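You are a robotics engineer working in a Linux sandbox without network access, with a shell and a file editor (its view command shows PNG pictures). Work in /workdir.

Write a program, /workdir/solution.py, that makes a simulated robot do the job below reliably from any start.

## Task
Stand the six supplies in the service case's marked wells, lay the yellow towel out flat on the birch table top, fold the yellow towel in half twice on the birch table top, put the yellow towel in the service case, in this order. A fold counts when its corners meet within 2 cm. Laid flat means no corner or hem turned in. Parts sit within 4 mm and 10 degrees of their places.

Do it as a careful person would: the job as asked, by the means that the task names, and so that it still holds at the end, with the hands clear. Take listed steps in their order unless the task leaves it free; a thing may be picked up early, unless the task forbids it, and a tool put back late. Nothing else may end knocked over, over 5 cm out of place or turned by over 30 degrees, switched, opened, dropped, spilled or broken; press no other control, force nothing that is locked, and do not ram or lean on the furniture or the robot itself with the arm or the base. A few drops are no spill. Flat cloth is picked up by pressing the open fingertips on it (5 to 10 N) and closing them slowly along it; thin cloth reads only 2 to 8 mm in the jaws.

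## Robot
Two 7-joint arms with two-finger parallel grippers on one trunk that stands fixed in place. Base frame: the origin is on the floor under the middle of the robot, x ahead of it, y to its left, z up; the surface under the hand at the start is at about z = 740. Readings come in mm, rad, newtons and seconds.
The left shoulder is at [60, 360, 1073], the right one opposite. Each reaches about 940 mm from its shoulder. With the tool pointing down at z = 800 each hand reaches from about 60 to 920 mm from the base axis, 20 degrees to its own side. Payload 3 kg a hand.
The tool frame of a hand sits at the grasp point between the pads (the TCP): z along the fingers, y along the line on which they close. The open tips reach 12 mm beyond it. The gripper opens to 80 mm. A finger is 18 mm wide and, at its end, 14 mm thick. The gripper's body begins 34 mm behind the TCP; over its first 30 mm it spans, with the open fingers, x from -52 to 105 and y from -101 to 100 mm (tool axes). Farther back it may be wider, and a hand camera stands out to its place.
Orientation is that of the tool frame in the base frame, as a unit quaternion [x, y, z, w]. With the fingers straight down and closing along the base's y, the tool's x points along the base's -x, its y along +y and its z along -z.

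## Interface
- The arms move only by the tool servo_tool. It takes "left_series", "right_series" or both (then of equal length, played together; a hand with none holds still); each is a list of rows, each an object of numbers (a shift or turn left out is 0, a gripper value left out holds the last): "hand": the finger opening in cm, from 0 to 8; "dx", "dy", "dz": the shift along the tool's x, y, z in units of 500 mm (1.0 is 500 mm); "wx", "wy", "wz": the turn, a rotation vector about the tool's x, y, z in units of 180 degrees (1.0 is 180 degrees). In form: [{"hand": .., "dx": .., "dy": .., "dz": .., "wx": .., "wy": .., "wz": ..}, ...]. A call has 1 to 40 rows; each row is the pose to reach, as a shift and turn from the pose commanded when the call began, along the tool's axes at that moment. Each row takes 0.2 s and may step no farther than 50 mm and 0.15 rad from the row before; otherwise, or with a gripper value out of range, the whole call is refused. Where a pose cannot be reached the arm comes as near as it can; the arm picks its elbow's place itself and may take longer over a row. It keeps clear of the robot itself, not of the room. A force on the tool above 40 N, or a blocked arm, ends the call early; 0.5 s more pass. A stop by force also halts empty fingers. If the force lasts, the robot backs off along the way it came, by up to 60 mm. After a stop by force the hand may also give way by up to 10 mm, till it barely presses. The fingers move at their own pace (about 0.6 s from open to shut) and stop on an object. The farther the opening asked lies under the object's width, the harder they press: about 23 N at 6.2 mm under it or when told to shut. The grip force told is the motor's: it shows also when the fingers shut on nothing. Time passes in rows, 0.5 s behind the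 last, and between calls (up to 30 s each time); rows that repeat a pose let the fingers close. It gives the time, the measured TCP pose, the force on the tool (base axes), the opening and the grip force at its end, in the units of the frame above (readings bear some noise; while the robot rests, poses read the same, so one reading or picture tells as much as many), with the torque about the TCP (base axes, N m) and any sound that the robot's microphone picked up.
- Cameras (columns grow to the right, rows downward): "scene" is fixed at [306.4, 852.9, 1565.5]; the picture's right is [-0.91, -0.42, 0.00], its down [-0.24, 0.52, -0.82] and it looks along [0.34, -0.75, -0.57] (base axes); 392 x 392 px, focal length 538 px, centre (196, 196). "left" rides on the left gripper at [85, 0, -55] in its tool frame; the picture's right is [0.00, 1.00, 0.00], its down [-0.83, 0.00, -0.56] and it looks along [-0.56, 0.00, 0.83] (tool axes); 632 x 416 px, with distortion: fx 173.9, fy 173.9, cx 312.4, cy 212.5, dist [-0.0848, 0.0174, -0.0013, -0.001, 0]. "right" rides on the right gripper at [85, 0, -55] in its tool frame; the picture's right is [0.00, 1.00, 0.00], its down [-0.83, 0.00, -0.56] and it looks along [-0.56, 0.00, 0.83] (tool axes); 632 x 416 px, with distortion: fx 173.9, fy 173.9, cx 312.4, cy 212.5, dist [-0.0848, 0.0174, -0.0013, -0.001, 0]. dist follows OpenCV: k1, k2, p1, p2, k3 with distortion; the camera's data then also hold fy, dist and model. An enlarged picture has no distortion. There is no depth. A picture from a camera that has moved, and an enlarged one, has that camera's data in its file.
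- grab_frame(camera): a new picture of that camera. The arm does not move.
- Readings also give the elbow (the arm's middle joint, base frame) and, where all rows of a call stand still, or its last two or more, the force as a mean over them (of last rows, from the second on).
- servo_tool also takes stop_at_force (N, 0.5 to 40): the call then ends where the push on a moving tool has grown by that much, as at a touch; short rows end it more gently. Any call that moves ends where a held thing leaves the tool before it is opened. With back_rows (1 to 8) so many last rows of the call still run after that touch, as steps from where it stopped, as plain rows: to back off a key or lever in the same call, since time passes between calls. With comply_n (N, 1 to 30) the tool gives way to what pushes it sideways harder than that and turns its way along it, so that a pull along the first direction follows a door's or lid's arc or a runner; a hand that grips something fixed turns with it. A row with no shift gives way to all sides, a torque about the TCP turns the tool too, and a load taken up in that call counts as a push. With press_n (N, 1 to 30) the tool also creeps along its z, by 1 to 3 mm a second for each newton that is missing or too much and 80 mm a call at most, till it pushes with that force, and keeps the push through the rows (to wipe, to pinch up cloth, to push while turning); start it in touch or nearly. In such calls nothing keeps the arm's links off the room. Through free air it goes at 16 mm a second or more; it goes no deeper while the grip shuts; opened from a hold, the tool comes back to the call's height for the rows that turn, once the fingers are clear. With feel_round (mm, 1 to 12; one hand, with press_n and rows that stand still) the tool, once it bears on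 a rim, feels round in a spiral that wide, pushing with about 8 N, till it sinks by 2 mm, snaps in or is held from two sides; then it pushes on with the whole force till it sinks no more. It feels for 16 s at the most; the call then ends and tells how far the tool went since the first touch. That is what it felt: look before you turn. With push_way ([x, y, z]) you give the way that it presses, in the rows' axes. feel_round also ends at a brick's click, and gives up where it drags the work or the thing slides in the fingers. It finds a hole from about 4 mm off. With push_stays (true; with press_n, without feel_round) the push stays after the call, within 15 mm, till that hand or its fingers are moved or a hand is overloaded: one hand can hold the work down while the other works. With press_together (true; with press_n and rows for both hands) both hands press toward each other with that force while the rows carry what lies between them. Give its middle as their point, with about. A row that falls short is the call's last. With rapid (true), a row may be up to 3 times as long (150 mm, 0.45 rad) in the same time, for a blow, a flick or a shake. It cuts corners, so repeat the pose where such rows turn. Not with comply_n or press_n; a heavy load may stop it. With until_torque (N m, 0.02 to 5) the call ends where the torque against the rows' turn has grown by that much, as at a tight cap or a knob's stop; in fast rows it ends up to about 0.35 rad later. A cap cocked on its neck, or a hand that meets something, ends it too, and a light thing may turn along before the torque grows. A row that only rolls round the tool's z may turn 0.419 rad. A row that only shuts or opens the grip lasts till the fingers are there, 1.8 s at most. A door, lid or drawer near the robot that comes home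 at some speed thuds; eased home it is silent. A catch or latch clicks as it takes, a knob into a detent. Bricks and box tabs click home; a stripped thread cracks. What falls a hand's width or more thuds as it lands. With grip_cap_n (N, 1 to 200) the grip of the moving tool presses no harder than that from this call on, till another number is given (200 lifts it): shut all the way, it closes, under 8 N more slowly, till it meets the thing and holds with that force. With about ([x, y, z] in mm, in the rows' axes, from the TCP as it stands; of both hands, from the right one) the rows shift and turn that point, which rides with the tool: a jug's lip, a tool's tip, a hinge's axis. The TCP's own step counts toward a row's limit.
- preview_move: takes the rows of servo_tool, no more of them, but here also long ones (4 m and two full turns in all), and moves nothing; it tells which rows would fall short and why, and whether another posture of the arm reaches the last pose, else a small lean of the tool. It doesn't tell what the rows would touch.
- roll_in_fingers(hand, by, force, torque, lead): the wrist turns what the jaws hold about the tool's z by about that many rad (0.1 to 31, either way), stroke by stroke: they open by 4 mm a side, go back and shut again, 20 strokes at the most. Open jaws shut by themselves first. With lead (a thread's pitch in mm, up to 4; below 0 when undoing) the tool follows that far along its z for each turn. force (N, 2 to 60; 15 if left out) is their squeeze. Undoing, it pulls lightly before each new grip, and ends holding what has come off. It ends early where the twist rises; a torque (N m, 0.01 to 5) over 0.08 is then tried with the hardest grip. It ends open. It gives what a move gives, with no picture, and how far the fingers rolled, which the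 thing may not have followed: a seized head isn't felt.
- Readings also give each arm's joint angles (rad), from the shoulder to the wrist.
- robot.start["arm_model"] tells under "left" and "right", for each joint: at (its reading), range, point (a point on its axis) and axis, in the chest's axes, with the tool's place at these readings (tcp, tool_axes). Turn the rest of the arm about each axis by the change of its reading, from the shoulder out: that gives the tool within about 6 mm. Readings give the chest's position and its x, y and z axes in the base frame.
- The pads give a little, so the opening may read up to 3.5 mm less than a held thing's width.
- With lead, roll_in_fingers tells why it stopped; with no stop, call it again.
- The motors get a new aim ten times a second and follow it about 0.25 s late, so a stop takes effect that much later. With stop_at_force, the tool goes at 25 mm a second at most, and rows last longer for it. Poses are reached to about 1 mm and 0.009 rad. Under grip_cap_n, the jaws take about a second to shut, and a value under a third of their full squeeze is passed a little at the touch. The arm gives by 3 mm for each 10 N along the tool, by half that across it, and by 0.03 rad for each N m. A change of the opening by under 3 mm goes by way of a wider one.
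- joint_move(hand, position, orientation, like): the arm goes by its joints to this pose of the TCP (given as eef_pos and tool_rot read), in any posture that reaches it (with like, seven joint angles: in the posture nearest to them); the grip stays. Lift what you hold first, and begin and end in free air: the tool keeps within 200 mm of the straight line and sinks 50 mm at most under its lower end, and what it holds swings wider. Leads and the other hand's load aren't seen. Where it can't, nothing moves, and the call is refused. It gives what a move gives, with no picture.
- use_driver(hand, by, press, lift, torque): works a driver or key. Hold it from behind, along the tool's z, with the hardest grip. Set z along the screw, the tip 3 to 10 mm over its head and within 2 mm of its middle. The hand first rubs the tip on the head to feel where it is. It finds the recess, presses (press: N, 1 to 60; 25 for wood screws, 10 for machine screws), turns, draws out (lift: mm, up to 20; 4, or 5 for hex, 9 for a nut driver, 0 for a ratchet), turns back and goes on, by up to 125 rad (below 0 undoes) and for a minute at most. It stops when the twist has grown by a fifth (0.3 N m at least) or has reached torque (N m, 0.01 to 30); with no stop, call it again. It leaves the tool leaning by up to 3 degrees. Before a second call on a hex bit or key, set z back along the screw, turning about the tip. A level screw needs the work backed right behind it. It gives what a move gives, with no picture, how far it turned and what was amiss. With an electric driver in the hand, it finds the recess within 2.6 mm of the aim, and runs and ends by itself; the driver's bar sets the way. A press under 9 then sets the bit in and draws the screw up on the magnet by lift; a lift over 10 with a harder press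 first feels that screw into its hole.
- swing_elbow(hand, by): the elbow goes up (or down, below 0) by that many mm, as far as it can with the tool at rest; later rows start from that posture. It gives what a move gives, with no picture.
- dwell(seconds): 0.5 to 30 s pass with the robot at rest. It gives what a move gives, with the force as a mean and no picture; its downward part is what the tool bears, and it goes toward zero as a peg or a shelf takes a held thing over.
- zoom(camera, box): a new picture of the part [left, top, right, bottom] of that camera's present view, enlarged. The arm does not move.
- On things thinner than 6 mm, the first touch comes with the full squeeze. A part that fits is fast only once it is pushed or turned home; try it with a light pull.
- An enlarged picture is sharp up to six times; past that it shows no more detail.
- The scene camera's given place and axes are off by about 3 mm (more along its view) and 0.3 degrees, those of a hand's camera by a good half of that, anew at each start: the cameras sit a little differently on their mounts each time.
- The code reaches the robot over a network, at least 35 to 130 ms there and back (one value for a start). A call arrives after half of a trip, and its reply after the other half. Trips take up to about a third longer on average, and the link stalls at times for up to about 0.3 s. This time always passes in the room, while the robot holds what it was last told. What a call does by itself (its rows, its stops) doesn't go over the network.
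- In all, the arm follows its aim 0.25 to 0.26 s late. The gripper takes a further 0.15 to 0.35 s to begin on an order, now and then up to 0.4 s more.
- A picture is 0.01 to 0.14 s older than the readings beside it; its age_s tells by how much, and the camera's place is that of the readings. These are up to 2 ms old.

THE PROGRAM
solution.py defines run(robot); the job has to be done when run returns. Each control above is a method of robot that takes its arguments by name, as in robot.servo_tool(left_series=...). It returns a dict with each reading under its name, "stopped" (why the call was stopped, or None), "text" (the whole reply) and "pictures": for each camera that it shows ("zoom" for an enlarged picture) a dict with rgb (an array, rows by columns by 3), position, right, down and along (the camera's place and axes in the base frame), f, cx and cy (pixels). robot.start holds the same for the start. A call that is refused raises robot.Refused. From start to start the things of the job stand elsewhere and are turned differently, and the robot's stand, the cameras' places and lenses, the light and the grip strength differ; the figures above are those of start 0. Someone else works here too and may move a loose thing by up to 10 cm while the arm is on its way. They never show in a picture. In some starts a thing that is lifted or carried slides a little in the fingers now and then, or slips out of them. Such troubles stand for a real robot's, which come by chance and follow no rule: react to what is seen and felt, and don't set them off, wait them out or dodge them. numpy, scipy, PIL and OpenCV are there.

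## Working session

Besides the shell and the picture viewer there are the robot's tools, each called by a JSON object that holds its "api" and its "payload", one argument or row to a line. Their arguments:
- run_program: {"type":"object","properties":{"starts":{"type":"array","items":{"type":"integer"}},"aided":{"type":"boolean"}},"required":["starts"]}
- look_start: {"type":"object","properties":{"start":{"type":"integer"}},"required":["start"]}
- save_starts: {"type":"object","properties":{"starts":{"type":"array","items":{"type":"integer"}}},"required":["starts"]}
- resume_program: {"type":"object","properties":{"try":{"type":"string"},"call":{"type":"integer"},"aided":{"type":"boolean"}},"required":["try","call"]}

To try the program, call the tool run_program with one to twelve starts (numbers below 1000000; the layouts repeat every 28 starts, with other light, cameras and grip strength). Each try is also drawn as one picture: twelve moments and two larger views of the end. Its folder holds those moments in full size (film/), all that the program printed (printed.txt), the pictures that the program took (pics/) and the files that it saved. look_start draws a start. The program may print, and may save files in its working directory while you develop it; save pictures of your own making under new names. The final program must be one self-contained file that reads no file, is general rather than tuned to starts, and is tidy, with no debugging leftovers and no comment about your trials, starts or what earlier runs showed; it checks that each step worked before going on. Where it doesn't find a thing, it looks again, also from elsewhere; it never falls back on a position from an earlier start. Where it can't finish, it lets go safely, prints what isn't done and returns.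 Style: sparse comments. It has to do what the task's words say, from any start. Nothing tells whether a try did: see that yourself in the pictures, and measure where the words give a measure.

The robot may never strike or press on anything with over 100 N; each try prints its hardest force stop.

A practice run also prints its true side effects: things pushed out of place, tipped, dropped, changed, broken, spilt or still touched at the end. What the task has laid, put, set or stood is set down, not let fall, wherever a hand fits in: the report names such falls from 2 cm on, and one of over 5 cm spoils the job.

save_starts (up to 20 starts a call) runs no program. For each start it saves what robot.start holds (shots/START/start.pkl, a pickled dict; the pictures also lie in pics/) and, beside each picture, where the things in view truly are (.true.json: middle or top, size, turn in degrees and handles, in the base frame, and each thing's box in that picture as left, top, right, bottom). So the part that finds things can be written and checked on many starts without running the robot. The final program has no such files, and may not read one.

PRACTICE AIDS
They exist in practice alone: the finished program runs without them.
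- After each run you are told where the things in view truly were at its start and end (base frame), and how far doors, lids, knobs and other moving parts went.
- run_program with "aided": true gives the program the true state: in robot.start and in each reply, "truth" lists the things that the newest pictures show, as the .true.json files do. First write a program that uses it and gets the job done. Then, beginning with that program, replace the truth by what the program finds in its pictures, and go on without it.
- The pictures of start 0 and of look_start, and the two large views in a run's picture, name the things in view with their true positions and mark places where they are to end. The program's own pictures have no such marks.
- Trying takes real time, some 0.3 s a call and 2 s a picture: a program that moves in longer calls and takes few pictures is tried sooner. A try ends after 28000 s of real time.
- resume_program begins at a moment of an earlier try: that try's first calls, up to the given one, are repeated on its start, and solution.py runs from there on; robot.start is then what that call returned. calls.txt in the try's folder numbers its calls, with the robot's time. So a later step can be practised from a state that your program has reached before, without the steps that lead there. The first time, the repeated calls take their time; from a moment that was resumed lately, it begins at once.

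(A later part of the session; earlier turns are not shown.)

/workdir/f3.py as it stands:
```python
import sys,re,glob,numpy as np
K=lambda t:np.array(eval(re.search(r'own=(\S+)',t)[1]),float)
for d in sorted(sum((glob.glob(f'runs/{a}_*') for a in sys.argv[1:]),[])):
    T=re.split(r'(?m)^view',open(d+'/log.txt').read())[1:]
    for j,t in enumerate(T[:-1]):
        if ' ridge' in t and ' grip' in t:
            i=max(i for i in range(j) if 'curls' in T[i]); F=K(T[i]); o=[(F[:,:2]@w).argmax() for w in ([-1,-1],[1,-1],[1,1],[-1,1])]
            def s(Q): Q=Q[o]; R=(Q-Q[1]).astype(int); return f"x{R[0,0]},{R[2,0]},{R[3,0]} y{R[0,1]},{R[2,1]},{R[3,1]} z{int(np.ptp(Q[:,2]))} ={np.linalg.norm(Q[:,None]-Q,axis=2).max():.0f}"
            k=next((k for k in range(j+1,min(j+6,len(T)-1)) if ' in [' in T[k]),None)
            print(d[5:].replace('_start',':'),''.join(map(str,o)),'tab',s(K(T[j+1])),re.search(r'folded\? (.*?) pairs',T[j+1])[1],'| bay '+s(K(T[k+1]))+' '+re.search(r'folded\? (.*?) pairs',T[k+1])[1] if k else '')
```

```bash
cd /workdir && cat w.sh && cat wl.py && python3 f3.py 138; ls runs/138_start67; cat runs/138_start67/log.txt | cut -c1-220 | head -120
```

```text
python3 wl.py $@ | sed 's/worth //; s/[()]//g; s/, / /g; s/folded? //; s/grip [^ ]* [^ ]* //; s/ \[H H\]//g; s/\(taken\| in\) \[[^]]*\] \([0-9.]*\) [^ ]*/\1 \2/g; s/row [0-9]* row [0-9]*: //g; s/ at its end 1 is at the shoulder//g' | sed "s/mark [a-z ]*True [^ ]* //g; s/\^\^.*//" | cut -c1-330
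import sys,re,glob
# compact towel log: wl.py NNN [start]
for d in sorted(glob.glob(f'runs/{sys.argv[1]}_start{sys.argv[2] if len(sys.argv)>2 else "*"}')):
    out=[]; on=False
    for l in open(d+'/log.txt'):
        l=l.strip()
        if l.startswith(('edge','view')): on=True
        if not on or l.startswith(('seen','rel','options','bear')) or 'changed by as much' in l: continue
        m=re.match(r'view\[(\d+)\] t=\S+ area=(\S+) own=(\S+)',l)
        if m: l=f'\n [{m[1]}] {m[2]}' + (' z='+','.join(str(k[2]-741) for k in eval(m[3])) if float(m[2])>.9 else '')
        l=re.sub(r'pinch (.)[a-z]* ([0-9.]*) .*\] ',r'\1\2:',l)
        l=re.sub(r'smooth (.)\w+ (\S+) (\d+) (\S+).*',r'sm(\4)',l)
        l=re.sub(r'stopped in row.*?\((.)\w+ hand\).*limit at.*',r'F\1',l)
        l=re.sub(r'np.float64|[\'\[\]]|, (?=\()','',l) if l.startswith(('worth','curls')) else l
        l=l.replace('hand out of reach, approached as far as the arm can','OOR').replace('None','H')[:170]
        out.append(l)
    s=' '.join(out)
    s=re.sub(r'\n (\[\d+\] 0\.[0-3]\d+) (?!worth|folded)',r'\1 ',s)
    print('==',d,s)
138:37 1230 tab x33,-1,4 y-4,0,-3 z7 =34 [161.5 162.9] 0.957 | bay x11,-1,10 y-5,4,-1 z6 =15 [168.5 170.8] 0.918
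138:38 3012 tab x6,-2,-4 y3,1,8 z8 =13 [160.6 164.5] 0.944 
138:40 1032 tab x8,-3,-5 y1,-3,0 z4 =14 [162.4 163.7] 0.97 | bay x3,-2,5 y0,-2,0 z5 =8 [165.6 167.1] 0.938
138:45 2301 tab x8,-1,5 y0,-2,18 z4 =21 [161.  163.8] 0.967 | bay x2,-1,17 y3,1,11 z5 =21 [164.6 166.3] 0.944
138:56 3210 tab x21,-3,-2 y-2,4,5 z2 =25 [163.7 164. ] 0.951 | bay x3,-2,3 y-1,4,2 z3 =7 [166.6 167.4] 0.941
138:58 0321 tab x8,-3,1 y2,-3,3 z19 =20 [162. 164.] 0.965 | bay x7,-2,17 y-4,-2,7 z33 =38 [161.3 163.1] 0.934
138:60 2103 tab x9,-1,-1 y0,-3,2 z5 =11 [162.  162.4] 0.97 | bay x2,0,1 y-1,-1,1 z6 =6 [162.6 162.7] 0.964
138:61 0321 tab x8,1,7 y-3,-2,2 z16 =17 [161.3 163.9] 0.97 
138:62 1032 tab x11,-2,-1 y3,-1,2 z5 =14 [160.9 164.1] 0.961 | bay x2,-2,2 y2,1,2 z6 =6 [165.4 166.6] 0.949
138:64 1032 tab x45,-1,15 y-3,0,3 z16 =46 [158.8 170.2] 0.941 
138:69 3210 tab x26,-1,-3 y-8,2,4 z1 =31 [164.4 164.4] 0.938 
calls.txt
film
film.png
log.txt
pics
printed.txt
solution.py
calib left [0.53 1.65 0.34] [-0.07 -0.12]
calib right [ 0.07  2.42 -5.  ] [-0.03 -0.11]
   mark air duster False []
   mark screen cleaner False [0.67]
   mark swab tube False [0.59]
   mark thermal paste False []
   mark fan oil False [0.87]
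   mark solder tube False [0.54]
case (array([619.8, 138.9]), np.float64(0.09)) 4
  see air duster find_standing 0.77 ([-0.5, -0.4], np.float64(740.0), array([0., 0., 1.]))
  see screen cleaner find_standing 0.89 ([-0.1, -1.2], np.float64(740.0), array([0., 0., 1.]))
  see swab tube find_standing 0.91 ([-0.6, 0.3], np.float64(740.0), array([0., 0., 1.]))
  see thermal paste find_standing 0.63 ([-0.5, -2.1], np.float64(740.0), array([0., 0., 1.]))
  see fan oil find_standing 0.78 ([-0.5, -0.6], np.float64(740.0), array([0., 0., 1.]))
  see solder tube find_standing 0.89 ([-0.4, -1.3], np.float64(740.0), array([0., 0., 1.]))
air duster left [ 0.  0. 90.] [-40.  -0.   0.] [-40.  -0.   0.] [684. 257. 747.]
 hover 0.82 [0.2, -0.2]
 shut t=32.0 p=[777.0, 206.9, 830.7] F=[0.2  0.22 0.56] gap=20.4 gf=38.0  20
    inhand -0.1 0.1 -41.7 tilt 0 gap 20.4
 ring 0.59 [0.6 1.3] [-0.8  0.3]
    inhand -0.4 -0.0 -41.9 tilt 1 gap 20.4
   [30] stopped in row 17 (left hand): the force on the tool changed by as much as was asked; the commanded pose now lies on the row's line, as far along as the tool got
 down 0.0
screen cleaner left [ 0.  0. 78.] [-30.  24.   0.] [-40.  24.   0.] [622. 260. 747.]
 hover 0.93 [-0.2, 0.7]
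 shut t=58.8 p=[827.5, 17.0, 818.7] F=[-0.1  -0.07 -0.11] gap=16.8 gf=38.2  17.4
    inhand 0.9 -0.6 -37.7 tilt 0 gap 16.8
   [43] stopped in row 11 (left hand): the held thing left the tool; the commanded pose is now the measured one
   mark air duster True [0.71]
   mark screen cleaner True [0.27]
   mark swab tube False [0.87]
   mark thermal paste False []
   mark fan oil False [0.97]
   mark solder tube False [0.96]
case (array([620., 140.]), np.float64(0.45)) 4
   mark air duster True [0.7]
   mark screen cleaner True [0.25]
   mark swab tube False [0.84]
   mark thermal paste False [0.96]
   mark fan oil False [0.97]
   mark solder tube False [0.87]
case (array([620.8, 139.8]), np.float64(0.61)) 5
   mark air duster True [0.7]
   mark screen cleaner True [0.27]
   mark swab tube False [0.84]
   mark thermal paste False [0.95]
   mark fan oil False [0.96]
   mark solder tube False [0.95]
case (array([621.1, 139.3]), np.float64(0.35)) 5
  see screen cleaner find_standing 0.19 False
  see screen cleaner find_fallen 0.62 ([1.9, 0.1], np.float64(751.0), array([0.17, 0.98, 0.05]))
  see swab tube find_standing 0.12 False
  see swab tube find_fallen 0.16 False
  see thermal paste find_standing 0.79 ([-0.2, -0.7], np.float64(740.0), array([0., 0., 1.]))
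  see fan oil find_standing 0.73 ([-0.2, 0.4], np.float64(740.0), array([0., 0., 1.]))
  see solder tube find_standing 0.88 ([-0.4, 0.3], np.float64(740.0), array([0., 0., 1.]))
  see swab tube find_standing 0.91 ([-0.6, 0.8], np.float64(740.0), array([0., 0., 1.]))
swab tube left [ 0.  0. 73.] [-40.  -0.   0.] [-70.  -0.   0.] [685. 216. 747.]
 hover 0.88 [-0.2, 0.3]
 shut t=106.1 p=[817.8, 292.9, 813.2] F=[0.04 0.28 0.09] gap=19.8 gf=38.1  20.0
    inhand 1.5 0.1 -31.2 tilt 0 gap 19.8
 ring 0.87 [ 0.2 -0.4] [-0.1 -0.7]
    inhand 1.0 0.5 -30.3 tilt 1 gap 19.8
   [80] stopped in row 10 (left hand): the force on the tool changed by as much as was asked; the commanded pose now lies on the row's line, as far along as the tool got
 down 20.4
 down 20.3
    inhand 1.8 -0.2 -30.4 tilt 0 gap 19.8
   [86] stopped in row 6 (left hand): the force on the tool changed by as much as was asked; the commanded pose now lies on the row's line, as far along as the tool got
 down 19.5
 down 19.3
    inhand 1.5 0.9 -30.7 tilt 0 gap 19.8
   [92] stopped in row 11 (left hand): the force on the tool changed by as much as was asked; the commanded pose now lies on the row's line, as far along as the tool got
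 down 0.4
thermal paste right [ 0.  0. 42.] [40. 16.  0.] [90. 16.  0.] [563. 217. 747.]
 hover 0.8 [-0.1, 1.7]
 shut t=161.2 p=[819.6, -67.7, 781.9] F=[0.13 0.09 0.22] gap=23.5 gf=37.7  26.0
    inhand -0.7 0.2 -18.9 tilt 0 gap 23.5
 ring 0.98 [-0.4  1.5] [-0.6  0.2]
    inhand 0.0 0.4 -18.1 tilt 0 gap 23.5
 down -0.3
fan oil left [ 0.  0. 62.] [-50.  -0.   0.] [-50.  -0.   0.] [562. 260. 747.]
 hover 0.85 [0.6, -0.1]
 shut t=208.6 p=[752.8, 97.2, 803.2] F=[-0.01  0.06 -0.07] gap=13.1 gf=38.2  14
    inhand 0.3 0.0 -30.2 tilt 1 gap 13.1
 ring 0.98 [0.2 0.4] [-0.5 -0.1]
    inhand -0.0 0.4 -32.3 tilt 0 gap 13.1
   [142] stopped in row 16 (left hand): the force on the tool changed by as much as was asked; the commanded pose now lies on the row's line, as far along as the tool got
 down 3.1
 down 3.0
solder tube left [ 0.  0. 60.] [-40.  16.   0.] [-10.  16.  -0.] [623. 217. 747.]
 hover 0.91 [0.3, -0.2]
 shut t=244.2 p=[830.7, 91.4, 800.6] F=[-0.14 -0.24 -0.19] gap=16.7 gf=38.1  17
    inhand 0.5 -0.1 -24.6 tilt 0 gap 16.7
 ring 0.97 [-0.2 -0.6] [-0.5 -0.6]
    inhand 0.0 -0.2 -26.3 tilt 0 gap 16.7
   [166] stopped in row 18 (left hand): the force on the tool changed by as much as was asked; the commanded pose now lies on the row's line, as far along as the tool got
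 down 3.0
 down 2.9
   mark air duster True [0.71]
   mark screen cleaner False [0.95]
   mark swab tube True [0.73]
   mark thermal paste True [0.7]
   mark fan oil True [0.65]
   mark solder tube True [0.72]
case (array([620.4, 139.9]), np.float64(0.08)) 6
END 174
```

```bash
cd /workdir && cat src/d_supplies.py
```

```text
Job = namedtuple("Job", "supply hand offset width pick put goal")


def hand_boxes(gap):
    """The hand as boxes in tool axes, for the half with y above zero."""
    g = gap / 2
    return np.array([[(-9.5, g, -6), (9.5, g + 14.5, TIP)], [(-10.5, g + 8, -15), (10.5, g + 21, -6)],
                     [(-11, g + 12, -34), (11, g + 26.5, -15)], [(-20, 0, -110), (20, 103, -34)],
                     [(-52, 0, -80), (-29, 17, -39)], [(20, 0, -80), (66, 8, -48)], [(66, 0, -80), (107, 16, -35)]])


def clearance(p, r, gap, points):
    local = (points[norm(points - p) < 170] - p) @ r
    local[:, 1] = abs(local[:, 1])
    boxes = hand_boxes(gap)[:, :, None]
    return norm(np.maximum(np.maximum(boxes[:, 0] - local, local - boxes[:, 1]), 0)).min(initial=50)


def supply_points(supply, foot, axis):
    circle = toward(np.arange(0, 360, 30)).T @ np.linalg.svd(axis[None])[2][1:]
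    levels = [(supply.radius, z) for z in np.arange(supply.label + 5, 0, -9)]
    levels += [(supply.cap, supply.height), (supply.cap, supply.height - 9), (supply.cap / 3, supply.height)]
    return foot + np.vstack([radius * circle + z * axis for radius, z in levels])


def bench_points(case):
    """Room to keep out of: the case, the parts beside its wells and the leaflet that leans behind the supplies."""
    x, y = grid(vec(0, 5), 400, 10).reshape(-1, 2).T
    inside = (abs(x) <= 100) & (abs(y) <= 145)
    z = np.select([x >= 245, (y >= 195) & (x > -70), inside & (abs(x) < 95) & (abs(y + 45) < 95), inside],
                  [TABLE + (x - 240) * 1.6, TABLE + np.where(x > 90, 64, 28), FLOOR - 2, RIM])
    tops = np.c_[case(np.c_[x, y]), z]
    return np.vstack([tops[z > 0], tops[z == RIM] - 22 * UP])


def first_choice(options):
    return max(options, key=lambda option: option[0], default=(None, None))


def merit(hand, p, r, gap, points):
    """Rates a pose by the room around the hand and the ease of the arm; None if it will not do."""
    if not (in_reach(hand, p, r) and in_reach(hand, vec(p[:2], CRUISE), r)):
        return None
    room = clearance(p, r, gap, points)
    strain = 0.1 * max(stretch(hand, p, r) - 685, 0) + 0.004 * abs(wrist_turn(hand, p, angles(r)[0]) + 30)
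    return 20 + min(room, 10) - strain - 0.035 * abs(angles(r)[1]) if room > 1.5 else None


class Supplies:
    def __init__(self, rig, eyes):
        self.rig, self.eyes = rig, eyes
        self.case = None
        self.housed = set()
        self.seen = {}
        self.missed = []

    def loose(self):
        return [s for s in SUPPLIES if s not in self.housed]

    def locate_case(self):
        """Finds the case; a supply that no view shows in its well counts as loose again."""
        spots = [(650, 190), (650, -50), (650, 420), (480, 190), (780, 190), (480, -100), (600, -350)]
        looks = [(vec(spot) - [40, 0], vec(spot), 185) for spot in spots]
        if self.case:
            looks = [(self.case(x, y), self.case(0, 100), 130) for x, y in ((-130, 100), (-60, -30), (-90, 200))] + looks
        sure, sightings = set(), 0
        for eye, spot, radius in looks:
            hand = "left" if spot[1] > -60 else "right"
            view = self.eyes.look_from(hand, vec(eye, TABLE + 175 + radius), 0, vec(spot, DECK), radius)
            case, agreed = find_case(view, self.housed)
            log('case', case and (case.origin.round(1), round(case.yaw, 2)), len(agreed))
            if case:
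                self.case, sure, sightings = case, sure | set(agreed), sightings + 1
                if self.housed <= sure or sightings == 3:
                    break
        if not sightings:
            raise Failed("the service case was not found")
        self.housed &= sure

    def survey(self, first=()):
        """Looks for the loose supplies, place by place, each place from two sides."""
        places = [self.case(p) for p in ((160, 40), (130, -210), (10, -20), (160, 190), (-20, -300), (-200, 100),
                                         (-200, -150), (0, 250), (-200, 350), (-200, -400), (160, -90))]
        best = {s: best_of([]) for s in self.loose()}
        for spot in list(first) + places:
            if all(seen.score >= 0.47 for seen in best.values()):
                break
            hand = "left" if spot[1] > -30 else "right"
            views = [self.eyes.look_from(hand, vec(spot + [-90, y], TABLE + 290), 0, vec(spot, TABLE + 30), 150)
                     for y in (70, -70)]
            for supply in best:
                for find, handicap in ((find_standing, 0), (find_fallen, 0.1)):
                    if best[supply].score < 0.47:
                        seen = find(views, supply)
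                        log('  see', supply.name, find.__name__, round(seen.score, 2), seen.score > .3 and (self.rig.robot.err(supply, seen.foot + seen.axis * supply.height / 2), seen.foot[2].round(), seen.axis.round(2)))
                        if seen.score > best[supply].score + handicap:
                            best[supply] = seen
        self.seen = {s: seen for s, seen in best.items() if seen.score > 0.33}

    def obstacles(self, but):
        return np.vstack([bench_points(self.case)]
                         + [supply_points(s, vec(self.case(s.well), FLOOR), UP) for s in self.housed]
                         + [supply_points(s, seen.foot, seen.axis) for s, seen in self.seen.items() if s != but])

    def free_spot(self):
        """A bare patch of table that both hands reach."""
        middle = vec(400, 0)
        view = self.eyes.look_from("left", vec(middle, TABLE + 330), 0, vec(middle, TABLE), 230)
        places = grid(middle, 240, 4)
        bare = ndimage.median_filter(view.read(view.bare(), lifted(places, TABLE)) > 0.5, 3)
        worth = np.minimum(4 * ndimage.distance_transform_edt(bare), 135) - 0.15 * norm(places - middle)
        return places.reshape(-1, 2)[worth.argmax()]

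    def plan_upright(self, supply, goal):
        """The hand, lean and headings with the most room around the supply and around its goal."""
        def best_axes(hand, p, lean, gap):
            rated = ((merit(hand, p, r, gap, points), r) for r in (ori(yaw, lean) for yaw in range(-180, 180, 10)))
            return first_choice(option for option in rated if option[0])

        points, options = self.obstacles(supply), []
        slim = supply.cap < supply.radius - 2
        width = supply.cap + (supply.cap if slim else supply.radius)
        depths = (supply.height - supply.neck - 15.5,) if slim else (12, 4)
        for hand, depth, lean in itertools.product(HANDS, depths, (0, 8, -8, 16, -16, 24, -24, -34)):
            offset = (supply.height - depth) * UP
            here, pick = best_axes(hand, self.seen[supply].foot + offset, lean, width + 14)
            there, put = best_axes(hand, goal + offset, lean, width + 8) if here else (None, None)
            if there:
                repeats = sum(job.supply == supply and norm(turn_between(job.pick, pick)) < 0.2 for job in self.missed)
                options.append((here + there + 0.25 * depth - 2 * repeats, Job(supply, hand, offset, width, pick, put, goal)))
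        return first_choice(options)[1]

    def plan_raise(self, supply):
        """Takes a lying supply at a slant, so that a quarter turn of the hand stands it up on the spot."""
        (_, foot, axis), points, options = self.seen[supply], self.obstacles(supply), []
        pick, put = ori(heading(axis), -48), ori(heading(axis), 42)
        along = max(0.55 * supply.height, 33)
        offset = along * axis + (max(supply.radius + 2, 17) + TABLE - foot[2] - along * axis[2]) * UP
        goal = vec((foot + offset)[:2], TABLE)
        poses = (foot + offset, pick), (goal + along * UP, put)
        for hand in HANDS:
            rates = [merit(hand, p, r, 2 * supply.radius + 14, points) for p, r in poses]
            sideways = abs(np.sin(np.radians(wrist_turn(hand, goal, heading(axis)))))
            if all(rates) and sideways > 0.8 and self.case.local(goal)[0] < -200:
                options.append((sideways, Job(supply, hand, offset, 2 * supply.radius, pick, put, goal)))
        return first_choice(options)[1]

    def plan_lay(self, supply, spot):
        """Takes a fallen supply from above and lays it where there is room to raise it."""
        (_, foot, axis), points, options = self.seen[supply], self.obstacles(supply), []
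        holds = [(z, supply.radius) for z in np.linspace(9, supply.label, 4)] + [(supply.height - 7, supply.cap)]
        for hand, (along, radius), flip, lean, roll, way in itertools.product(
                HANDS, holds, (0, 180), (0, 15, -15, -30), (0, 20, -20), (90, -90)):
            offset = along * axis + max(2, 16 - supply.radius + abs(roll) * 0.4) * UP
            pick = ori(heading(axis) + flip, lean, roll)
            bearing = heading(spot - SHOULDER[hand][:2]) + way
            put = ori(bearing + flip, lean)
            rate = merit(hand, foot + offset, pick, 2 * radius + 8, points)
            if rate and in_reach(hand, vec(spot, TABLE), put):
                goal = vec(spot - along * toward(bearing), TABLE + supply.radius)
                rate -= 0.05 * abs(along - 0.45 * supply.height) + 0.15 * abs(roll)
                options.append((rate, Job(supply, hand, offset, 2 * radius, pick, put, goal)))
        return first_choice(options)[1]

    def next_job(self):
        loose = [s for s in self.loose() if s in self.seen]
        for supply in sorted(loose, key=lambda s: self.seen[s].axis[2] > 0.9):
            if self.seen[supply].axis[2] > 0.9:
                job = self.plan_upright(supply, vec(self.case(supply.well), FLOOR))
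                if not job and self.case.local(self.seen[supply].foot)[0] > -150:
                    job = self.plan_upright(supply, vec(self.free_spot(), TABLE))
            else:
                job = self.plan_raise(supply) or self.plan_lay(supply, self.free_spot())
            if job:
                return job
        return None

    def pick(self, job):
        """Grips the supply; False if it or its neighbours are no longer where they were seen."""
        rig, supply, hand = self.rig, job.supply, job.hand
        _, foot, axis = self.seen[supply]
        middle, opening = foot + 0.6 * supply.height * axis, job.width + 14
        rig.park(OTHER[hand])
        rig.travel(hand, vec((foot + job.offset)[:2], CRUISE), job.pick, 80, grip_cap_n=200)
        view = self.eyes.look(hand, middle, 125)
        for other in self.seen:
            seen = find_standing([view], other)
            if other != supply and seen.score > 0.6 and self.seen[other].axis[2] > 0.9:
                self.seen[other] = seen
        room = [clearance(foot + job.offset, job.pick, gap, self.obstacles(supply)) for gap in (opening, opening - 6)]
        opening -= 6 * (room[0] < 1.5)
        if max(room) < 0.5 or slide_supply([(view, view.likeness(supply.tint))], supply, foot, axis, 6).score < 0.25:
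            return False
        over = job.offset + (supply.height * axis[2] - job.offset[2] + 17 if axis[2] > 0.9 else 35) * UP
        rig.move(hand, foot + over + 18 * UP, job.pick, opening, step=25)
        view = self.eyes.look(hand, middle, 60)
        score, foot, _ = slide_supply([(view, view.likeness(supply.tint))], supply, foot, axis, 9)
        log(' hover', round(score, 2), rig.robot.err(supply, foot + axis * supply.height / 2))
        if score < 0.3:
            return False
        foot = foot + vec(0.6 * job.pick[:2, 0], 0)
        rig.settle(hand, foot + over, job.pick)
        if rig.move(hand, foot + job.offset, job.pick, step=4, stop_at_force=5):
            if norm(rig.at(hand) - foot - job.offset) > 5:
                return False
        else:
            rig.settle(hand, foot + job.offset, job.pick)
        rig.move(hand, gap=0)
        log(' shut', brief(rig, hand), job.width); inhand(rig, hand, supply)
        if abs(rig.gap(hand) - job.width + 1) > 4:
            rig.move(hand, gap=opening)
            return False
        return True

    def holding(self, job):
        return self.rig.gap(job.hand) > 8

    def carry(self, job, grip):
        """Takes the supply over its goal, no higher than the things on the way require."""
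        rig, hand, points = self.rig, job.hand, self.obstacles(job.supply)
        start = rig.at(hand)[2] + 25
        upright = self.seen[job.supply].axis[2] > 0.9
        for z in np.arange(max(start, DECK + 28 + grip[2]) if upright else CRUISE - 30, CRUISE + 20, 8):
            way = rig.arc(hand, job.goal + grip, job.put, height=z)
            poses = [blend(a, b, t) for a, b in zip(way, way[1:]) for t in np.linspace(0, 1, 12)]
            tall = points[points[:, 2] > z - grip[2] - 18, :2]
            if all(clearance(p, r, job.width, points) > 14 and norm(tall - p[:2]).min(initial=99) > job.supply.radius + 18
                   for p, r in poses):
                break
        rig.move(hand, way[0][0], step=12)
        return self.holding(job) and not rig.path({hand: way}, step=30) and self.holding(job)

    def let_go(self, job):
        self.rig.move(job.hand, gap=job.width + 8)
        self.rig.shift(job.hand, 50 * UP, step=12)

    def set_down(self, job, grip):
        rig, hand, supply = self.rig, job.hand, job.supply
        axis = job.put @ job.pick.T @ self.seen[supply].axis
        rig.move(hand, job.goal + grip + (18 - supply.height * min(axis[2], 0)) * UP, job.put, step=20)
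        rig.move(hand, job.goal + grip - 6 * UP, job.put, step=2, stop_at_force=3)
        held = self.holding(job)
        self.let_go(job)
        self.seen[supply] = Sighting(1.0, job.goal, UP if axis[2] > 0.9 else vec(unit(axis[:2]), 0))
        return held

    def sink(self, job, seat):
        """Lowers the supply; where it meets the edge of its well, a light push lets it slide in."""
        rig, hand, before = self.rig, job.hand, np.inf
        rig.move(hand, seat - 2 * UP, job.put, step=2.5, stop_at_force=4)
        log(' down', round(rig.at(hand)[2] - seat[2], 1))
        while self.holding(job) and 2 < rig.at(hand)[2] - seat[2] < before - 0.7:
            before = rig.at(hand)[2] - seat[2]
            rig.move(hand, hold=4, press_n=5, push_way=(-UP @ job.put).tolist())
            log(' down', round(rig.at(hand)[2] - seat[2], 1))
        return rig.at(hand)[2] - seat[2] < 13

    def insert(self, job, grip):
        rig, hand, well = self.rig, job.hand, job.goal[:2]
        found, score = find_ring(self.eyes.look(hand, vec(well, DECK), 55), job.supply, well, 6)
        log(' ring', round(score, 2), (found - well).round(1), (found - job.supply.well - rig.robot.all['service case']['centre'][:2]).round(1))
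        if score < 0.35:
            rig.travel(hand, vec(well + 20 * toward(angles(job.put)[0]), CRUISE), job.put)
            found, score = find_ring(self.eyes.look(hand, vec(well, DECK), 55), job.supply, well, 9)
            if score < 0.35:
                return False
        rig.path({hand: [(vec(found, rig.at(hand)[2]), job.put, None), (vec(found, DECK + 18) + grip, None, None)]}, step=20)
        around = Frame(found, angles(job.put)[0])
        for aside in ((0, 0), (1.3, 0), (-1.3, 0), (0, 1.3), (0, -1.3), (2.8, 0), (-2.8, 0)):
            rig.settle(hand, vec(around(aside), rig.at(hand)[2]), job.put)
            inhand(rig, hand, job.supply)
            seated = self.sink(job, vec(around(aside), FLOOR) + grip)
            if seated or not self.holding(job):
                break
            rig.shift(hand, 9 * UP, step=5)
        if not (seated and self.holding(job)):
            return False
        self.let_go(job)
        self.case = Frame(self.case.origin + (found - well) / 2, self.case.yaw)
        self.housed.add(job.supply)
        del self.seen[job.supply]
        return True

    def roll_free(self, supply):
        """Rolls a fallen supply under the closed fingertips, away from what hems it in."""
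        def room(way):
            near, far = (norm(walls - (middle + ahead * way)[:2]) for ahead in (12, 30))
            return near.min() + 0.01 * far.clip(0, 60).sum()

        rig, (_, foot, axis), points, options = self.rig, self.seen[supply], self.obstacles(supply), []
        middle = foot + 0.6 * supply.label * axis
        walls, top = points[points[:, 2] > middle[2], :2], middle + (supply.radius + TIP) * UP
        away = max((vec(toward(heading(axis) + turn), 0) for turn in (90, -90)), key=room)
        for hand, turn, lean, back in itertools.product(HANDS, (0, 90, 180, -90), (0, 15, -15, -30), (10, 5, 0, -4, -8)):
            r, half = ori(heading(axis) + turn, lean * (turn % 180 == 0)), 9 if turn % 180 else 14
            stroke = [top - back * away, top + (back + 2 * half - 5) * away]
            rates = [merit(hand, p, r, 0, points) for p in stroke]
            if all(rates) and abs(back) < half - 3:
                options.append((min(rates) + 2 * (back + half), (hand, r, stroke)))
        if axis[2] > 0.9 or not options:
            return False
        hand, r, (start, end) = first_choice(options)[1]
        log('roll', supply.name, hand, start.round(), end.round(), angles(r).round())
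        rig.park(OTHER[hand])
        rig.travel(hand, start + 20 * UP, r, 0)
        if rig.move(hand, start - 8 * UP, r, step=2, stop_at_force=3):
            rig.move(hand, hold=4, press_n=3, push_way=(-UP @ r).tolist())
            rig.shift(hand, end - start, step=3, hold=2)
        rig.shift(hand, 40 * UP, step=10)
        return True

    def do(self, job):
        grip = job.put @ job.pick.T @ job.offset
        if not self.pick(job):
            self.missed.append(job)
            return False
        if self.carry(job, grip) and (self.insert if job.goal[2] == FLOOR else self.set_down)(job, grip):
            return True
        if self.holding(job) and self.rig.gap(job.hand) < job.width + 3:
            back = job._replace(put=job.pick, goal=self.seen[job.supply].foot)
            self.rig.travel(job.hand, vec((back.goal + job.offset)[:2], CRUISE), job.pick)
            self.set_down(back, job.offset)
        else:
            self.housed.add(job.supply)
            self.rig.wait(3)
        return False

    def stow(self):
        self.survey()
        for _ in range(30):
            job = self.next_job()
            if job: log(job.supply.name, job.hand, job.offset.round(), angles(job.pick).round(), angles(job.put).round(), job.goal.round())
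            if job and self.do(job):
                continue
            changed = [self.rig.at(job.hand)[:2]] if job else [self.seen[s].foot[:2] for s in self.seen if self.roll_free(s)]
            waiting = self.loose()
            self.locate_case()
            if not self.loose() or not changed and self.loose() == waiting:
                break
            self.survey(changed)
        if self.loose():
            raise Failed("not in their wells: " + ", ".join(s.name for s in self.loose()))
```

```bash
cd /workdir && sh w.sh 138 61; tail -30 runs/138_start61/log.txt | cut -c1-250; sh w.sh 138 45
```

```text
== runs/138_start61 edge 238.0 246.00513410495887 
 [162] 0.297 c2:79 -0.7c1:42 -0.8c0:10 0.3c3:62 0.4 4 116 134 l0.11:2.5 
 [175] 0.438 r6:2.9 taut 336 2.5 2.8 [0 H] 
 [189] 0.509 l3.5:0.0 l6:3.2 taut 219 3.2 2.9 
 [221] 0.508 c1:48 0.3c3:63 0.1c2:3 0.9c0:2 0.9 3 127 150 r0.11:2.9 
 [233] 0.413 
 [241] 0.398 c1:53 0.3c3:71 -1.5c3:1 -0.1c2:3 0.9 4 70 83 r0.11:19.6 [247] stopped in row 16 right hand: the held thing left the tool; the commanded pose is now the measured one [253] 0.378 
 [261] 0.372 c2:2 0.9c1:56 0.7c3:86 -0.1c3:58 0.9 2 77 93 [278] right OOR: joint 7; short by 4.0 mm and 0.052 rad [281] right OOR: joint 2 7; short by 3.0 mm and 0.122 rad 
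 [284] 0.406 c2:3 0.9c1:55 0.7c3:34 -0.0c3:16 -0.6 3 42 60 r0.11:3.0 
 [296] 0.548 l6:2.9 taut 396 3.1 2.7 [H 0] 
 [311] 0.521 
 [314] 0.520 r3.5:2.8 taut 286 2.8 2.8 
 [337] 0.973 z=0,18,12,10 c3:3 0.9c2:5 0.8c1:9 0.6c0:3 0.9 1 301 308 smc3:104 
 [349] 0.978 z=0,18,12,11 c3:4 0.9c2:5 0.9c1:10 0.7c0:3 0.8 1 299 304 hem 1 0 315 r6:2.7 [358] Fl 
 [365] 0.972 z=0,17,8,11 c3:3 1.0c2:3 0.9c1:8 0.6c0:3 0.9 0 297 299 hem -1 -88 310 [371] Fr r6:2.8 l6:2.7 taut 287 2.7 2.8 
 [397] 1.011 z=0,9,8,11 c0:2 0.9c3:3 0.9c2:2 0.9c1:2 0.9 0 311 314 curls c0:2 -1c3:3 11c2:2 8c1:2 6 l6:2.6 r6:2.4 [[7,-10,24],[-5,15,9]] 
 [420] 0.508 [160.3 320. ] 0.97 pairs=[315,315,10,4,319,311] strip [-22.8 -66.2] 0.9 
 [434] 0.504 [159.  318.6] 0.976 pairs=[311,311,11,5,315,306] strip [-1.8 -1.9] 19.9 level 775.0 level 759.7 level 755.1 level 755.3 level 754.6 level 754.8 level 755.1 notch 7 1 1 1 1 1 1 1 2 notch 1 1 2 4 11 12 5 2 2 ridge [0.2 6.5] 
 [491] 0.507 [157.3 322.6] 0.978 pairs=[314,314,12,4,317,311] strip [-7.1 -2.4] 18.6 level 775.8 level 758.9 level 754.5 level 754.9 level 755.8 level 755.0 level 755.3 notch 3 1 2 4 5 5 3 2 3 notch 1 1 2 6 15 8 3 1 1 ridge [0.0 5.7] 
 [549] 0.504 [157.3 321.7] 0.977 pairs=[312,315,15,2,316,310] strip [-13.5  -1.7] 17.4 REFUSED joint_move it found no way there; nothing moved level 774.9 level 759.2 level 754.9 level 755.0 level 755.0 level 755.2 level 755.4 notch 5 1 2 3 5 4 3 1 0 notch 1 0 1 5 12 8 2 -1 -1 ridge [6.9 7.8] notch 10 14 20 28 44 25 19 14 9 [[40
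 [594] 0.262 [161.3 163.9] 0.97 pairs=[17,3,14,9,8,16] case H 0 case H 0 case H 0 case H 0 case H 0 case H 0 case H 0 case H 0 case H 0 case H 0 END 618
case None 0
   mark air duster True []
   mark screen cleaner True [0.29]
   mark swab tube True []
   mark thermal paste True []
   mark fan oil True []
   mark solder tube True []
case None 0
   mark air duster True []
   mark screen cleaner True []
   mark swab tube True []
   mark thermal paste True [0.34]
   mark fan oil True [0.3]
   mark solder tube True []
case None 0
   mark air duster True []
   mark screen cleaner True [0.38]
   mark swab tube True []
   mark thermal paste True []
   mark fan oil True []
   mark solder tube True [0.45]
case None 0
   mark air duster True []
   mark screen cleaner True []
   mark swab tube True []
   mark thermal paste True []
   mark fan oil True []
   mark solder tube True []
case None 0
END 618
== runs/138_start45 edge 236.0 246.9862233627262 
 [156] 0.204 c2:2 -0.4c1:56 -0.7c0:2 -0.4c3:3 0.2 5 75 88 r0.08:3.6 
 [169] 0.442 l6:36.0 l8:28.4 [185] Fl 
 [191] 0.356 c2:31 0.8c3:11 0.0c3:159 -1.1c1:60 0.6 3 166 165 [195] Fr 
 [200] 0.357 c2:31 0.9c3:11 0.0c3:157 -1.1c1:61 0.6 3 164 163 r0.11:2.5 [212] 0.354 l6:2.4 taut 323 2.4 2.4 [H 0] 
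 [227] 0.489 
 [230] 0.515 r3.5:0.0 r6:3.1 taut 299 2.5 2.6 
 [260] 0.992 z=0,0,0,1 c2:6 0.8c3:5 0.8c0:1 0.9c1:24 0.1 1 290 303 [267] Fr smc1:19 
 [275] 0.983 z=0,0,0,1 c2:5 0.8c3:4 0.9c0:1 0.9c1:22 0.1 1 288 301 hem 1 8 312 r6:3.0 l6:3.2 taut 274 3.2 3.0 [22 H] 
 [304] 0.998 z=0,0,0,1 c2:5 0.9c3:5 0.9c0:1 0.7c1:2 0.4 1 299 307 smc1:4 
 [316] 0.996 z=0,0,0,1 c2:4 0.9c3:5 0.9c0:1 0.7c1:3 0.6 0 300 307 hem -1 1 314 r6:3.0 l6:3.0 taut 291 3.0 2.8 
 [350] 1.001 z=0,0,0,1 c2:5 0.9c3:4 0.9c0:2 0.8c1:19 -0.0 1 292 312 [357] Fr smc1:19 
 [361] 0.999 z=0,0,0,1 c2:5 0.9c3:4 0.9c0:2 0.8c1:19 0.0 1 291 311 hem 1 4 310 r6:2.9 l6:2.8 taut 292 2.8 2.9 
 [390] 1.004 z=0,0,0,1 c2:4 1.0c3:4 0.9c0:1 0.7c1:3 0.8 0 309 313 curls c2:4 0c3:4 0c0:1 0c1:3 2 l6:3.1 r6:3.2 [[15,-19,38],[16,-35,13]] 
 [414] 0.504 [158.5 319.8] 0.973 pairs=[5,2,313,317,318,312] strip [-24.5 -64.6] -0.4 
 [427] 0.500 [157.8 322.7] 0.962 pairs=[5,2,307,311,312,305] strip [-1.7 -2.6] 18.1 level 775.3 level 759.0 level 755.1 level 755.0 level 755.3 level 755.2 level 755.6 notch 23 2 2 2 2 2 1 2 1 notch 3 3 5 10 13 7 2 1 1 ridge [4.6 5.5] notch 10 14 18 22 29 33 24 18 13 [[41,-33,26],[8,-32,12]] 
 [468] 0.260 [161.  163.8] 0.967 pairs=[21,8,19,3,10,19] case array[579.5  57.6] np.float646.09 6 
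 [479] 0.260 [160.8 163.7] 0.968 pairs=[21,8,19,3,10,19] 
 [492] 0.260 [161.  163.4] 0.97 pairs=[21,7,18,3,10,18] taken 4.2 pairs=[20,7,19,2,9,19] in 4.1 pairs=[20,3,18,1,4,20] 
 [512] 0.264 [164.6 166.3] 0.944 pairs=[21,4,18,2,5,20] END 513
```

View /workdir/runs/138_start61/film.png

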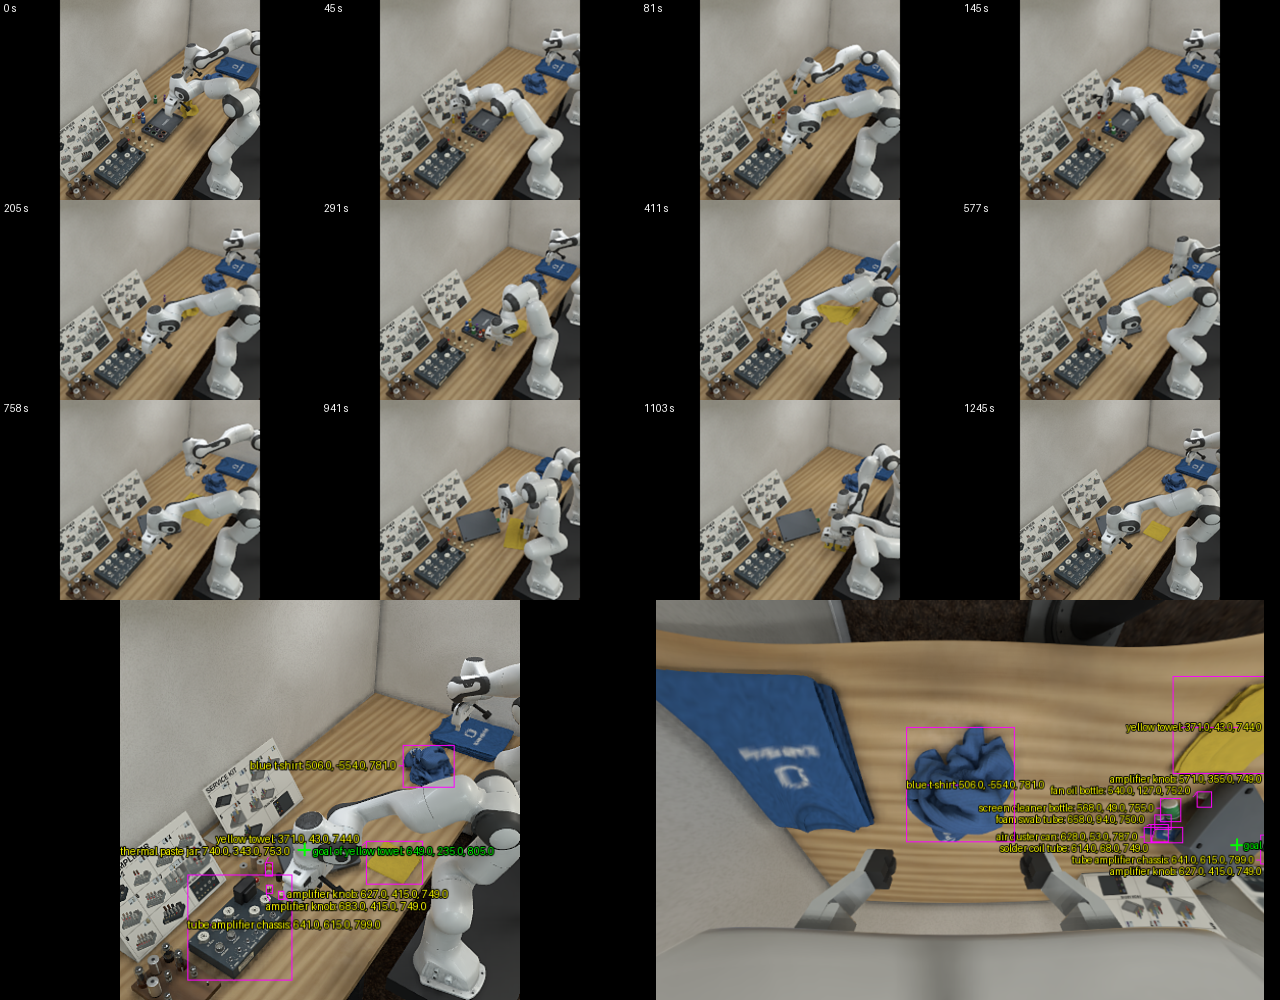

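```bash
cd /workdir && for s in 38 69 64 58; do sh w.sh 138 $s | sed 's/level 7[67][0-9.]* //g; s/level //g'; done
```

```text
== runs/138_start38 edge 236.0 246.71095419731785 
 [149] 0.195 c3:92 -0.6c2:12 -0.0c0:3 0.1c3:8 0.0 5 93 106 r0.08:3.6 
 [163] 0.413 l6:6.5 taut 330 3.5 3.7 [H 0] 
 [178] 0.412 
 [181] 0.421 r3.5:0.0 r6:3.5 taut 237 3.2 3.4 
 [210] 0.386 c0:30 0.7c3:3 0.6c1:41 -0.8c1:43 0.4 2 77 91 l0.11:2.7 [225] 0.349 r6:3.1 taut 375 2.7 1.4 [0 H] 
 [239] 0.452 l3.5:8.2 taut 231 2.9 1.4 
 [265] 0.443 c1:56 -0.6c1:12 -0.2c3:8 -0.3c0:3 0.5 5 64 79 l0.11:2.7 
 [278] 0.431 r6:7.5 taut 327 2.7 2.2 [0 H] 
 [292] 0.451 l3.5:3.0 taut 229 3.1 2.2 
 [319] 0.432 c1:53 -0.4c1:3 -0.1c3:1 -0.2c2:2 0.7 4 52 70 l0.11:2.4 
 [333] 0.513 r6:6.6 taut 370 2.4 2.9 [0 H] 
 [347] 0.465 l3.5:3.5 taut 232 3.2 2.7 
 [374] 0.423 c1:2 0.9c1:44 0.3c3:8 -0.4c0:3 1.0 4 43 52 l0.11:1.9 
 [388] 0.468 r6:2.6 taut 392 2.0 2.6 [0 H] 
 [406] 0.479 
 [409] 0.498 l3.5:0.0 l6:2.6 taut 282 2.6 2.6 
 [439] 1.002 z=0,14,0,3 c3:1 0.9c0:2 0.9c1:4 0.9c2:2 0.7 0 307 308 curls c3:1 4c0:2 1c1:4 16c2:2 0 l6:3.0 r6:3.0 [[34,-48,30],[3,-9,7]] 
 [463] 0.506 [161.3 318.8] 0.964 pairs=[315,314,1,4,314,315] strip [-25.2 -65.2] 0.2 
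 [476] 0.503 [159.9 316.5] 0.974 pairs=[310,310,2,4,310,311] strip [-1.7 -2.6] 18.9 759.4 755.3 755.5 755.6 755.0 754.9 notch 2 3 3 2 2 2 2 2 16 notch 2 2 3 6 18 10 5 5 5 ridge [2.6 4.8] notch 11 15 20 27 42 33 26 20 15 [[39,-32,25],[14,-39,14]] 
 [520] 0.255 [160.6 164.5] 0.944 pairs=[7,13,7,7,11,11] 
 [523] 0.255 c1:3 0.7c3:145 0.6c3:205 0.7c2:149 0.9 0 151 156 r0.04:2.7 
 [542] 0.432 l6:2.6 taut 392 2.6 2.7 [H 0] 
 [557] 0.519 
 [560] 0.525 r3.5:2.7 taut 282 2.6 2.6 
 [583] 0.999 z=1,5,5,7 c1:3 0.7c2:2 0.8c3:1 0.8c0:2 0.9 0 307 312 curls c1:3 5c2:2 6c3:1 6c0:2 1 l6:2.7 r6:2.9 [[14,-22,24],[6,-16,8]] 
 [607] 0.509 [159.9 322.1] 0.968 pairs=[313,315,11,7,321,307] strip [-23.8 -65.1] -0.3 
 [620] 0.506 [158.8 318.9] 0.98 pairs=[308,311,10,6,316,303] strip [-2.5 -3. ] 18.7 759.6 755.5 755.1 755.5 754.6 754.8 notch 13 12 10 8 7 6 5 5 16 notch 8 7 5 4 3 2 2 2 2 755.8 756.1 755.9 756.2 756.3 notch 15 14 11 8 6 4 4 3 3
== runs/138_start69 edge 238.0 244.89822724344498 
 [163] 0.261 c3:76 -1.0c2:42 -0.5c0:6 0.3c3:2 0.7 5 75 90 l0.08:1.6 
 [179] 0.486 r6:3.0 taut 400 1.5 3.0 [0 H] 
 [193] 0.481 l3.5:2.2 taut 255 2.2 2.5 
 [220] 0.888 c1:18 1.0c0:3 0.9c3:2 0.6c2:3 0.3 1 259 267 hem 1 -8 312 r6:2.7 l6:2.6 taut 299 2.6 2.7 
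 [250] 1.003 z=0,4,11,0 c1:2 0.7c0:2 0.8c3:3 0.9c2:3 0.7 0 308 312 curls c1:2 3c0:2 0c3:3 2c2:3 11 hem -1 -88 313 r6:2.6 l6:2.7 taut 288 2.7 2.3 
 [283] 0.872 c2:2 0.8c1:1 0.7c0:16 0.2c3:2 0.8 1 237 245 hem 1 -78 305 [290] Fr r6:3.1 l6:2.0 taut 271 2.0 2.7 [0 H] 
 [323] 0.900 c3:2 0.8c2:2 0.8c1:1 0.8c0:3 0.8 1 273 281 hem -1 5 312 [331] Fr r6:2.8 l6:2.7 taut 294 2.7 2.8 
 [361] 0.998 z=0,4,0,0 c3:3 1.0c2:2 0.8c1:1 0.8c0:4 0.8 0 304 309 curls c3:3 -1c2:2 0c1:1 4c0:4 -1 l6:2.5 r6:2.3 [[20,-28,28],[15,-37,11]] 
 [386] 0.504 [160.3 319.6] 0.965 pairs=[2,2,315,317,316,316] strip [-26.4 -65.9] -0.2 
 [400] 0.503 [158.8 318.9] 0.973 pairs=[2,2,312,313,313,312] strip [-6.9 -8.2] 15.3 758.7 755.1 755.1 754.8 754.9 755.0 notch 1 1 0 0 0 0 0 1 16 notch 0 1 1 6 15 6 2 1 1 ridge [3.6 4.0] notch 11 16 20 28 28 22 18 14 9 [[41,-34,27],[4,-29,11]] 
 [442] 0.259 [164.4 164.4] 0.938 pairs=[3,27,2,31,5,29] 
 [445] 0.259 c1:0 0.4c3:126 1.0c3:207 0.9c0:153 0.9 1 153 159 r0.04:2.1 [464] 0.365 l6:0.1 l8:0.0 [482] Fl l10:2.7 taut 396 2.7 2.1 [0 0] 
 [493] 0.481 
 [496] 0.485 r3.5:2.5 taut 263 2.3 2.5 [0 H] 
 [520] 0.594 c1:2 0.9c0:10 0.3c2:82 -0.3c2:4 0.9 3 80 99 r0.08:2.0 
 [535] 0.418 l6:2.9 taut 400 2.9 2.0 [0 0] 
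 [555] 0.477 
 [558] 0.481 r3.5:2.8 taut 267 2.7 2.8 [0 H] [576] Fl [577] Fl 
 [588] 0.453 c1:3 0.9c2:8 -0.1c2:14 0.5c0:1 -1.0 5 18 38 l0.11:2.4 
 [603] 0.413 r6:3.3 taut 400 2.4 3.2 [0 0] 
 [617] 0.505 
 [620] 0.508 l3.5:0.5 l6:1.9 taut 286 1.9 3.2 [H 0] 
 [653] 0.762 c2:2 -0.8c1:1 0.9c0:1 0.7c3:3 0.2 4 250 249 hem 1 3 316 r6:2.6 l6:2.5 taut 296 2.5 2.6 
== runs/138_start64 edge 238.0 245.4643862425782 
 [161] 0.239 c2:79 -0.6c2:50 -0.5c0:2 0.4c3:7 0.7 4 115 139 l0.11:2.2 
 [175] 0.423 r6:2.6 taut 354 2.2 2.6 [0 H] 
 [190] 0.515 l3.5:2.5 taut 220 2.5 2.5 
 [215] 0.660 c1:46 0.6c2:48 0.8c3:15 0.1c0:2 0.6 2 234 237 l0.11:2.2 
 [228] 0.540 r6:2.7 taut 375 2.1 2.7 [0 H] 
 [242] 0.651 
 [245] 0.648 l3.5:2.6 taut 257 2.5 2.7 [0 H] 
 [272] 0.957 z=1,0,6,6 c3:2 0.8c2:4 0.9c1:50 -0.9c0:2 0.7 1 252 270 smc1:47 
 [283] 0.952 z=1,0,6,7 c3:1 0.9c2:2 0.8c1:67 -0.3c0:2 0.8 1 234 252 hem -1 -106 315 r6:2.7 l6:2.3 taut 290 2.4 2.7 
 [319] 0.701 c0:6 0.4c3:4 0.7c2:1 0.9c1:75 -0.7 3 208 213 hem 1 -5 309 r6:2.9 l6:2.6 taut 289 2.6 2.9 
 [349] 0.999 z=2,13,5,7 c0:4 0.9c3:3 0.9c2:3 0.9c1:16 0.2 1 293 307 smc1:10 
 [364] 0.997 z=2,17,5,7 c0:4 0.9c3:2 1.0c2:3 0.9c1:9 0.6 0 307 309 curls c0:4 0c3:2 3c2:3 3c1:9 18 hem -1 -88 309 [375] Fr [379] Fr r6:2.4 [382] Fr l6:2.4 taut 299 2.4 2.4 [-45 H] 
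 [404] 0.847 c1:6 0.5c0:5 0.9c3:3 0.8c2:26 0.1 1 254 261 hem 1 4 313 r6:2.8 l6:2.5 taut 288 2.5 2.8 
 [434] 1.007 z=0,17,14,6 c1:5 0.6c0:5 0.7c3:3 0.9c2:6 0.7 0 308 311 curls c1:5 12c0:5 -2c3:3 3c2:6 10 l6:3.0 r6:2.6 [[19,-24,38],[-11,24,12]] 
 [458] 0.502 [160.  318.5] 0.966 pairs=[23,17,303,317,313,308] strip [-24.  -66.6] 0.5 
 [471] 0.500 [160.2 317.6] 0.963 pairs=[23,17,300,315,310,306] strip [-0.6 -3.8] 19.7 758.4 754.8 754.9 754.9 755.5 755.7 notch 23 0 0 0 0 0 0 0 -1 notch 0 0 2 7 14 5 1 0 0 ridge [3.3 2.4] notch 6 11 15 21 32 23 16 10 6 [[38,-30,25],[0,-21,10]] 
 [511] 0.260 [158.8 170.2] 0.941 pairs=[45,22,35,1,22,46] 
 [514] 0.259 c0:2 0.8c1:111 0.3c1:196 1.0c2:150 0.8 1 150 155 l0.06:1.7 [534] 0.375 r6:10.0 taut 392 2.2 3.1 [0 H] 
 [548] 0.523 
 [551] 0.526 l3.5:2.8 taut 291 2.8 2.9 
 [576] 0.988 z=3,0,0,0 c0:3 0.9c1:14 -0.3c2:2 0.6c3:2 0.8 1 292 309 smc1:11 
 [588] 0.988 z=3,0,0,0 c0:2 0.9c1:15 -0.0c2:2 0.6c3:2 0.9 1 294 310 hem -1 -90 311 r6:2.9 l6:2.6 taut 293 2.5 2.9 [617] Fr 
 [622] 0.992 z=4,0,0,0 c3:4 0.9c0:3 0.9c1:18 -0.1c2:2 0.9 1 294 308 smc1:17 
 [633] 0.990 z=4,0,0,0 c3:4 0.9c0:3 0.9c1:17 0.0c2:1 0.8 1 295 308 hem -1 -93 306 r6:2.8 [644] Fr l6:2.0 taut 277 2.0 2.8 
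 [667] 0.950 z=6,8,0,0 c2:5 0.8c3:5 0.8c0:5 1.0c1:26 0.4 1 285 283 
== runs/138_start58 edge 236.0 246.92245444061342 
 [181] 0.284 c2:84 -0.7c1:56 -0.6c0:1 0.2c3:2 0.4 5 116 132 r0.11:2.3 [193] 0.398 l6:2.4 taut 323 2.4 2.4 [H 45] 
 [208] 0.588 
 [211] 0.631 r3.5:2.6 taut 241 2.4 2.8 [H 0] 
 [236] 0.996 z=4,13,2,0 c0:1 0.9c3:3 0.7c2:2 0.9c1:5 0.9 0 302 308 hem 1 2 307 r6:2.6 l6:7.0 taut 290 2.9 2.6 
 [266] 1.008 z=4,13,2,0 c0:1 1.0c3:2 0.7c2:1 0.9c1:4 0.9 0 310 312 curls c0:1 -1c3:2 -4c2:1 2c1:4 10 l6:2.5 r6:2.6 [[15,-21,29],[2,-7,10]] 
 [289] 0.505 [159.6 318.1] 0.974 pairs=[310,315,16,2,316,309] strip [-22.8 -65.4] -0.1 
 [303] 0.502 [158.7 317.4] 0.976 pairs=[308,312,15,3,313,307] strip [ 0.2 -1. ] 19.2 759.0 755.9 755.3 754.6 755.7 755.0 notch 2 2 2 2 2 1 1 1 14 notch 3 3 4 10 17 9 3 1 1 ridge [3.6 4.4] notch 12 17 22 28 37 28 21 17 12 [[37,-28,24],[18,-44,15]] 
 [345] 0.262 [162. 164.] 0.965 pairs=[20,5,18,8,12,19] case array[621.6 139.5] np.float640.1 6 
 [355] 0.261 [161.9 163.7] 0.966 pairs=[20,5,18,8,12,19] 
 [367] 0.262 [162.8 163.2] 0.966 pairs=[20,5,18,8,12,19] taken 4.0 pairs=[19,4,18,8,11,17] in 3.9 pairs=[33,3,38,8,9,38] 
 [392] 0.251 [161.3 163.1] 0.934 pairs=[33,3,38,9,9,38] END 394
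```

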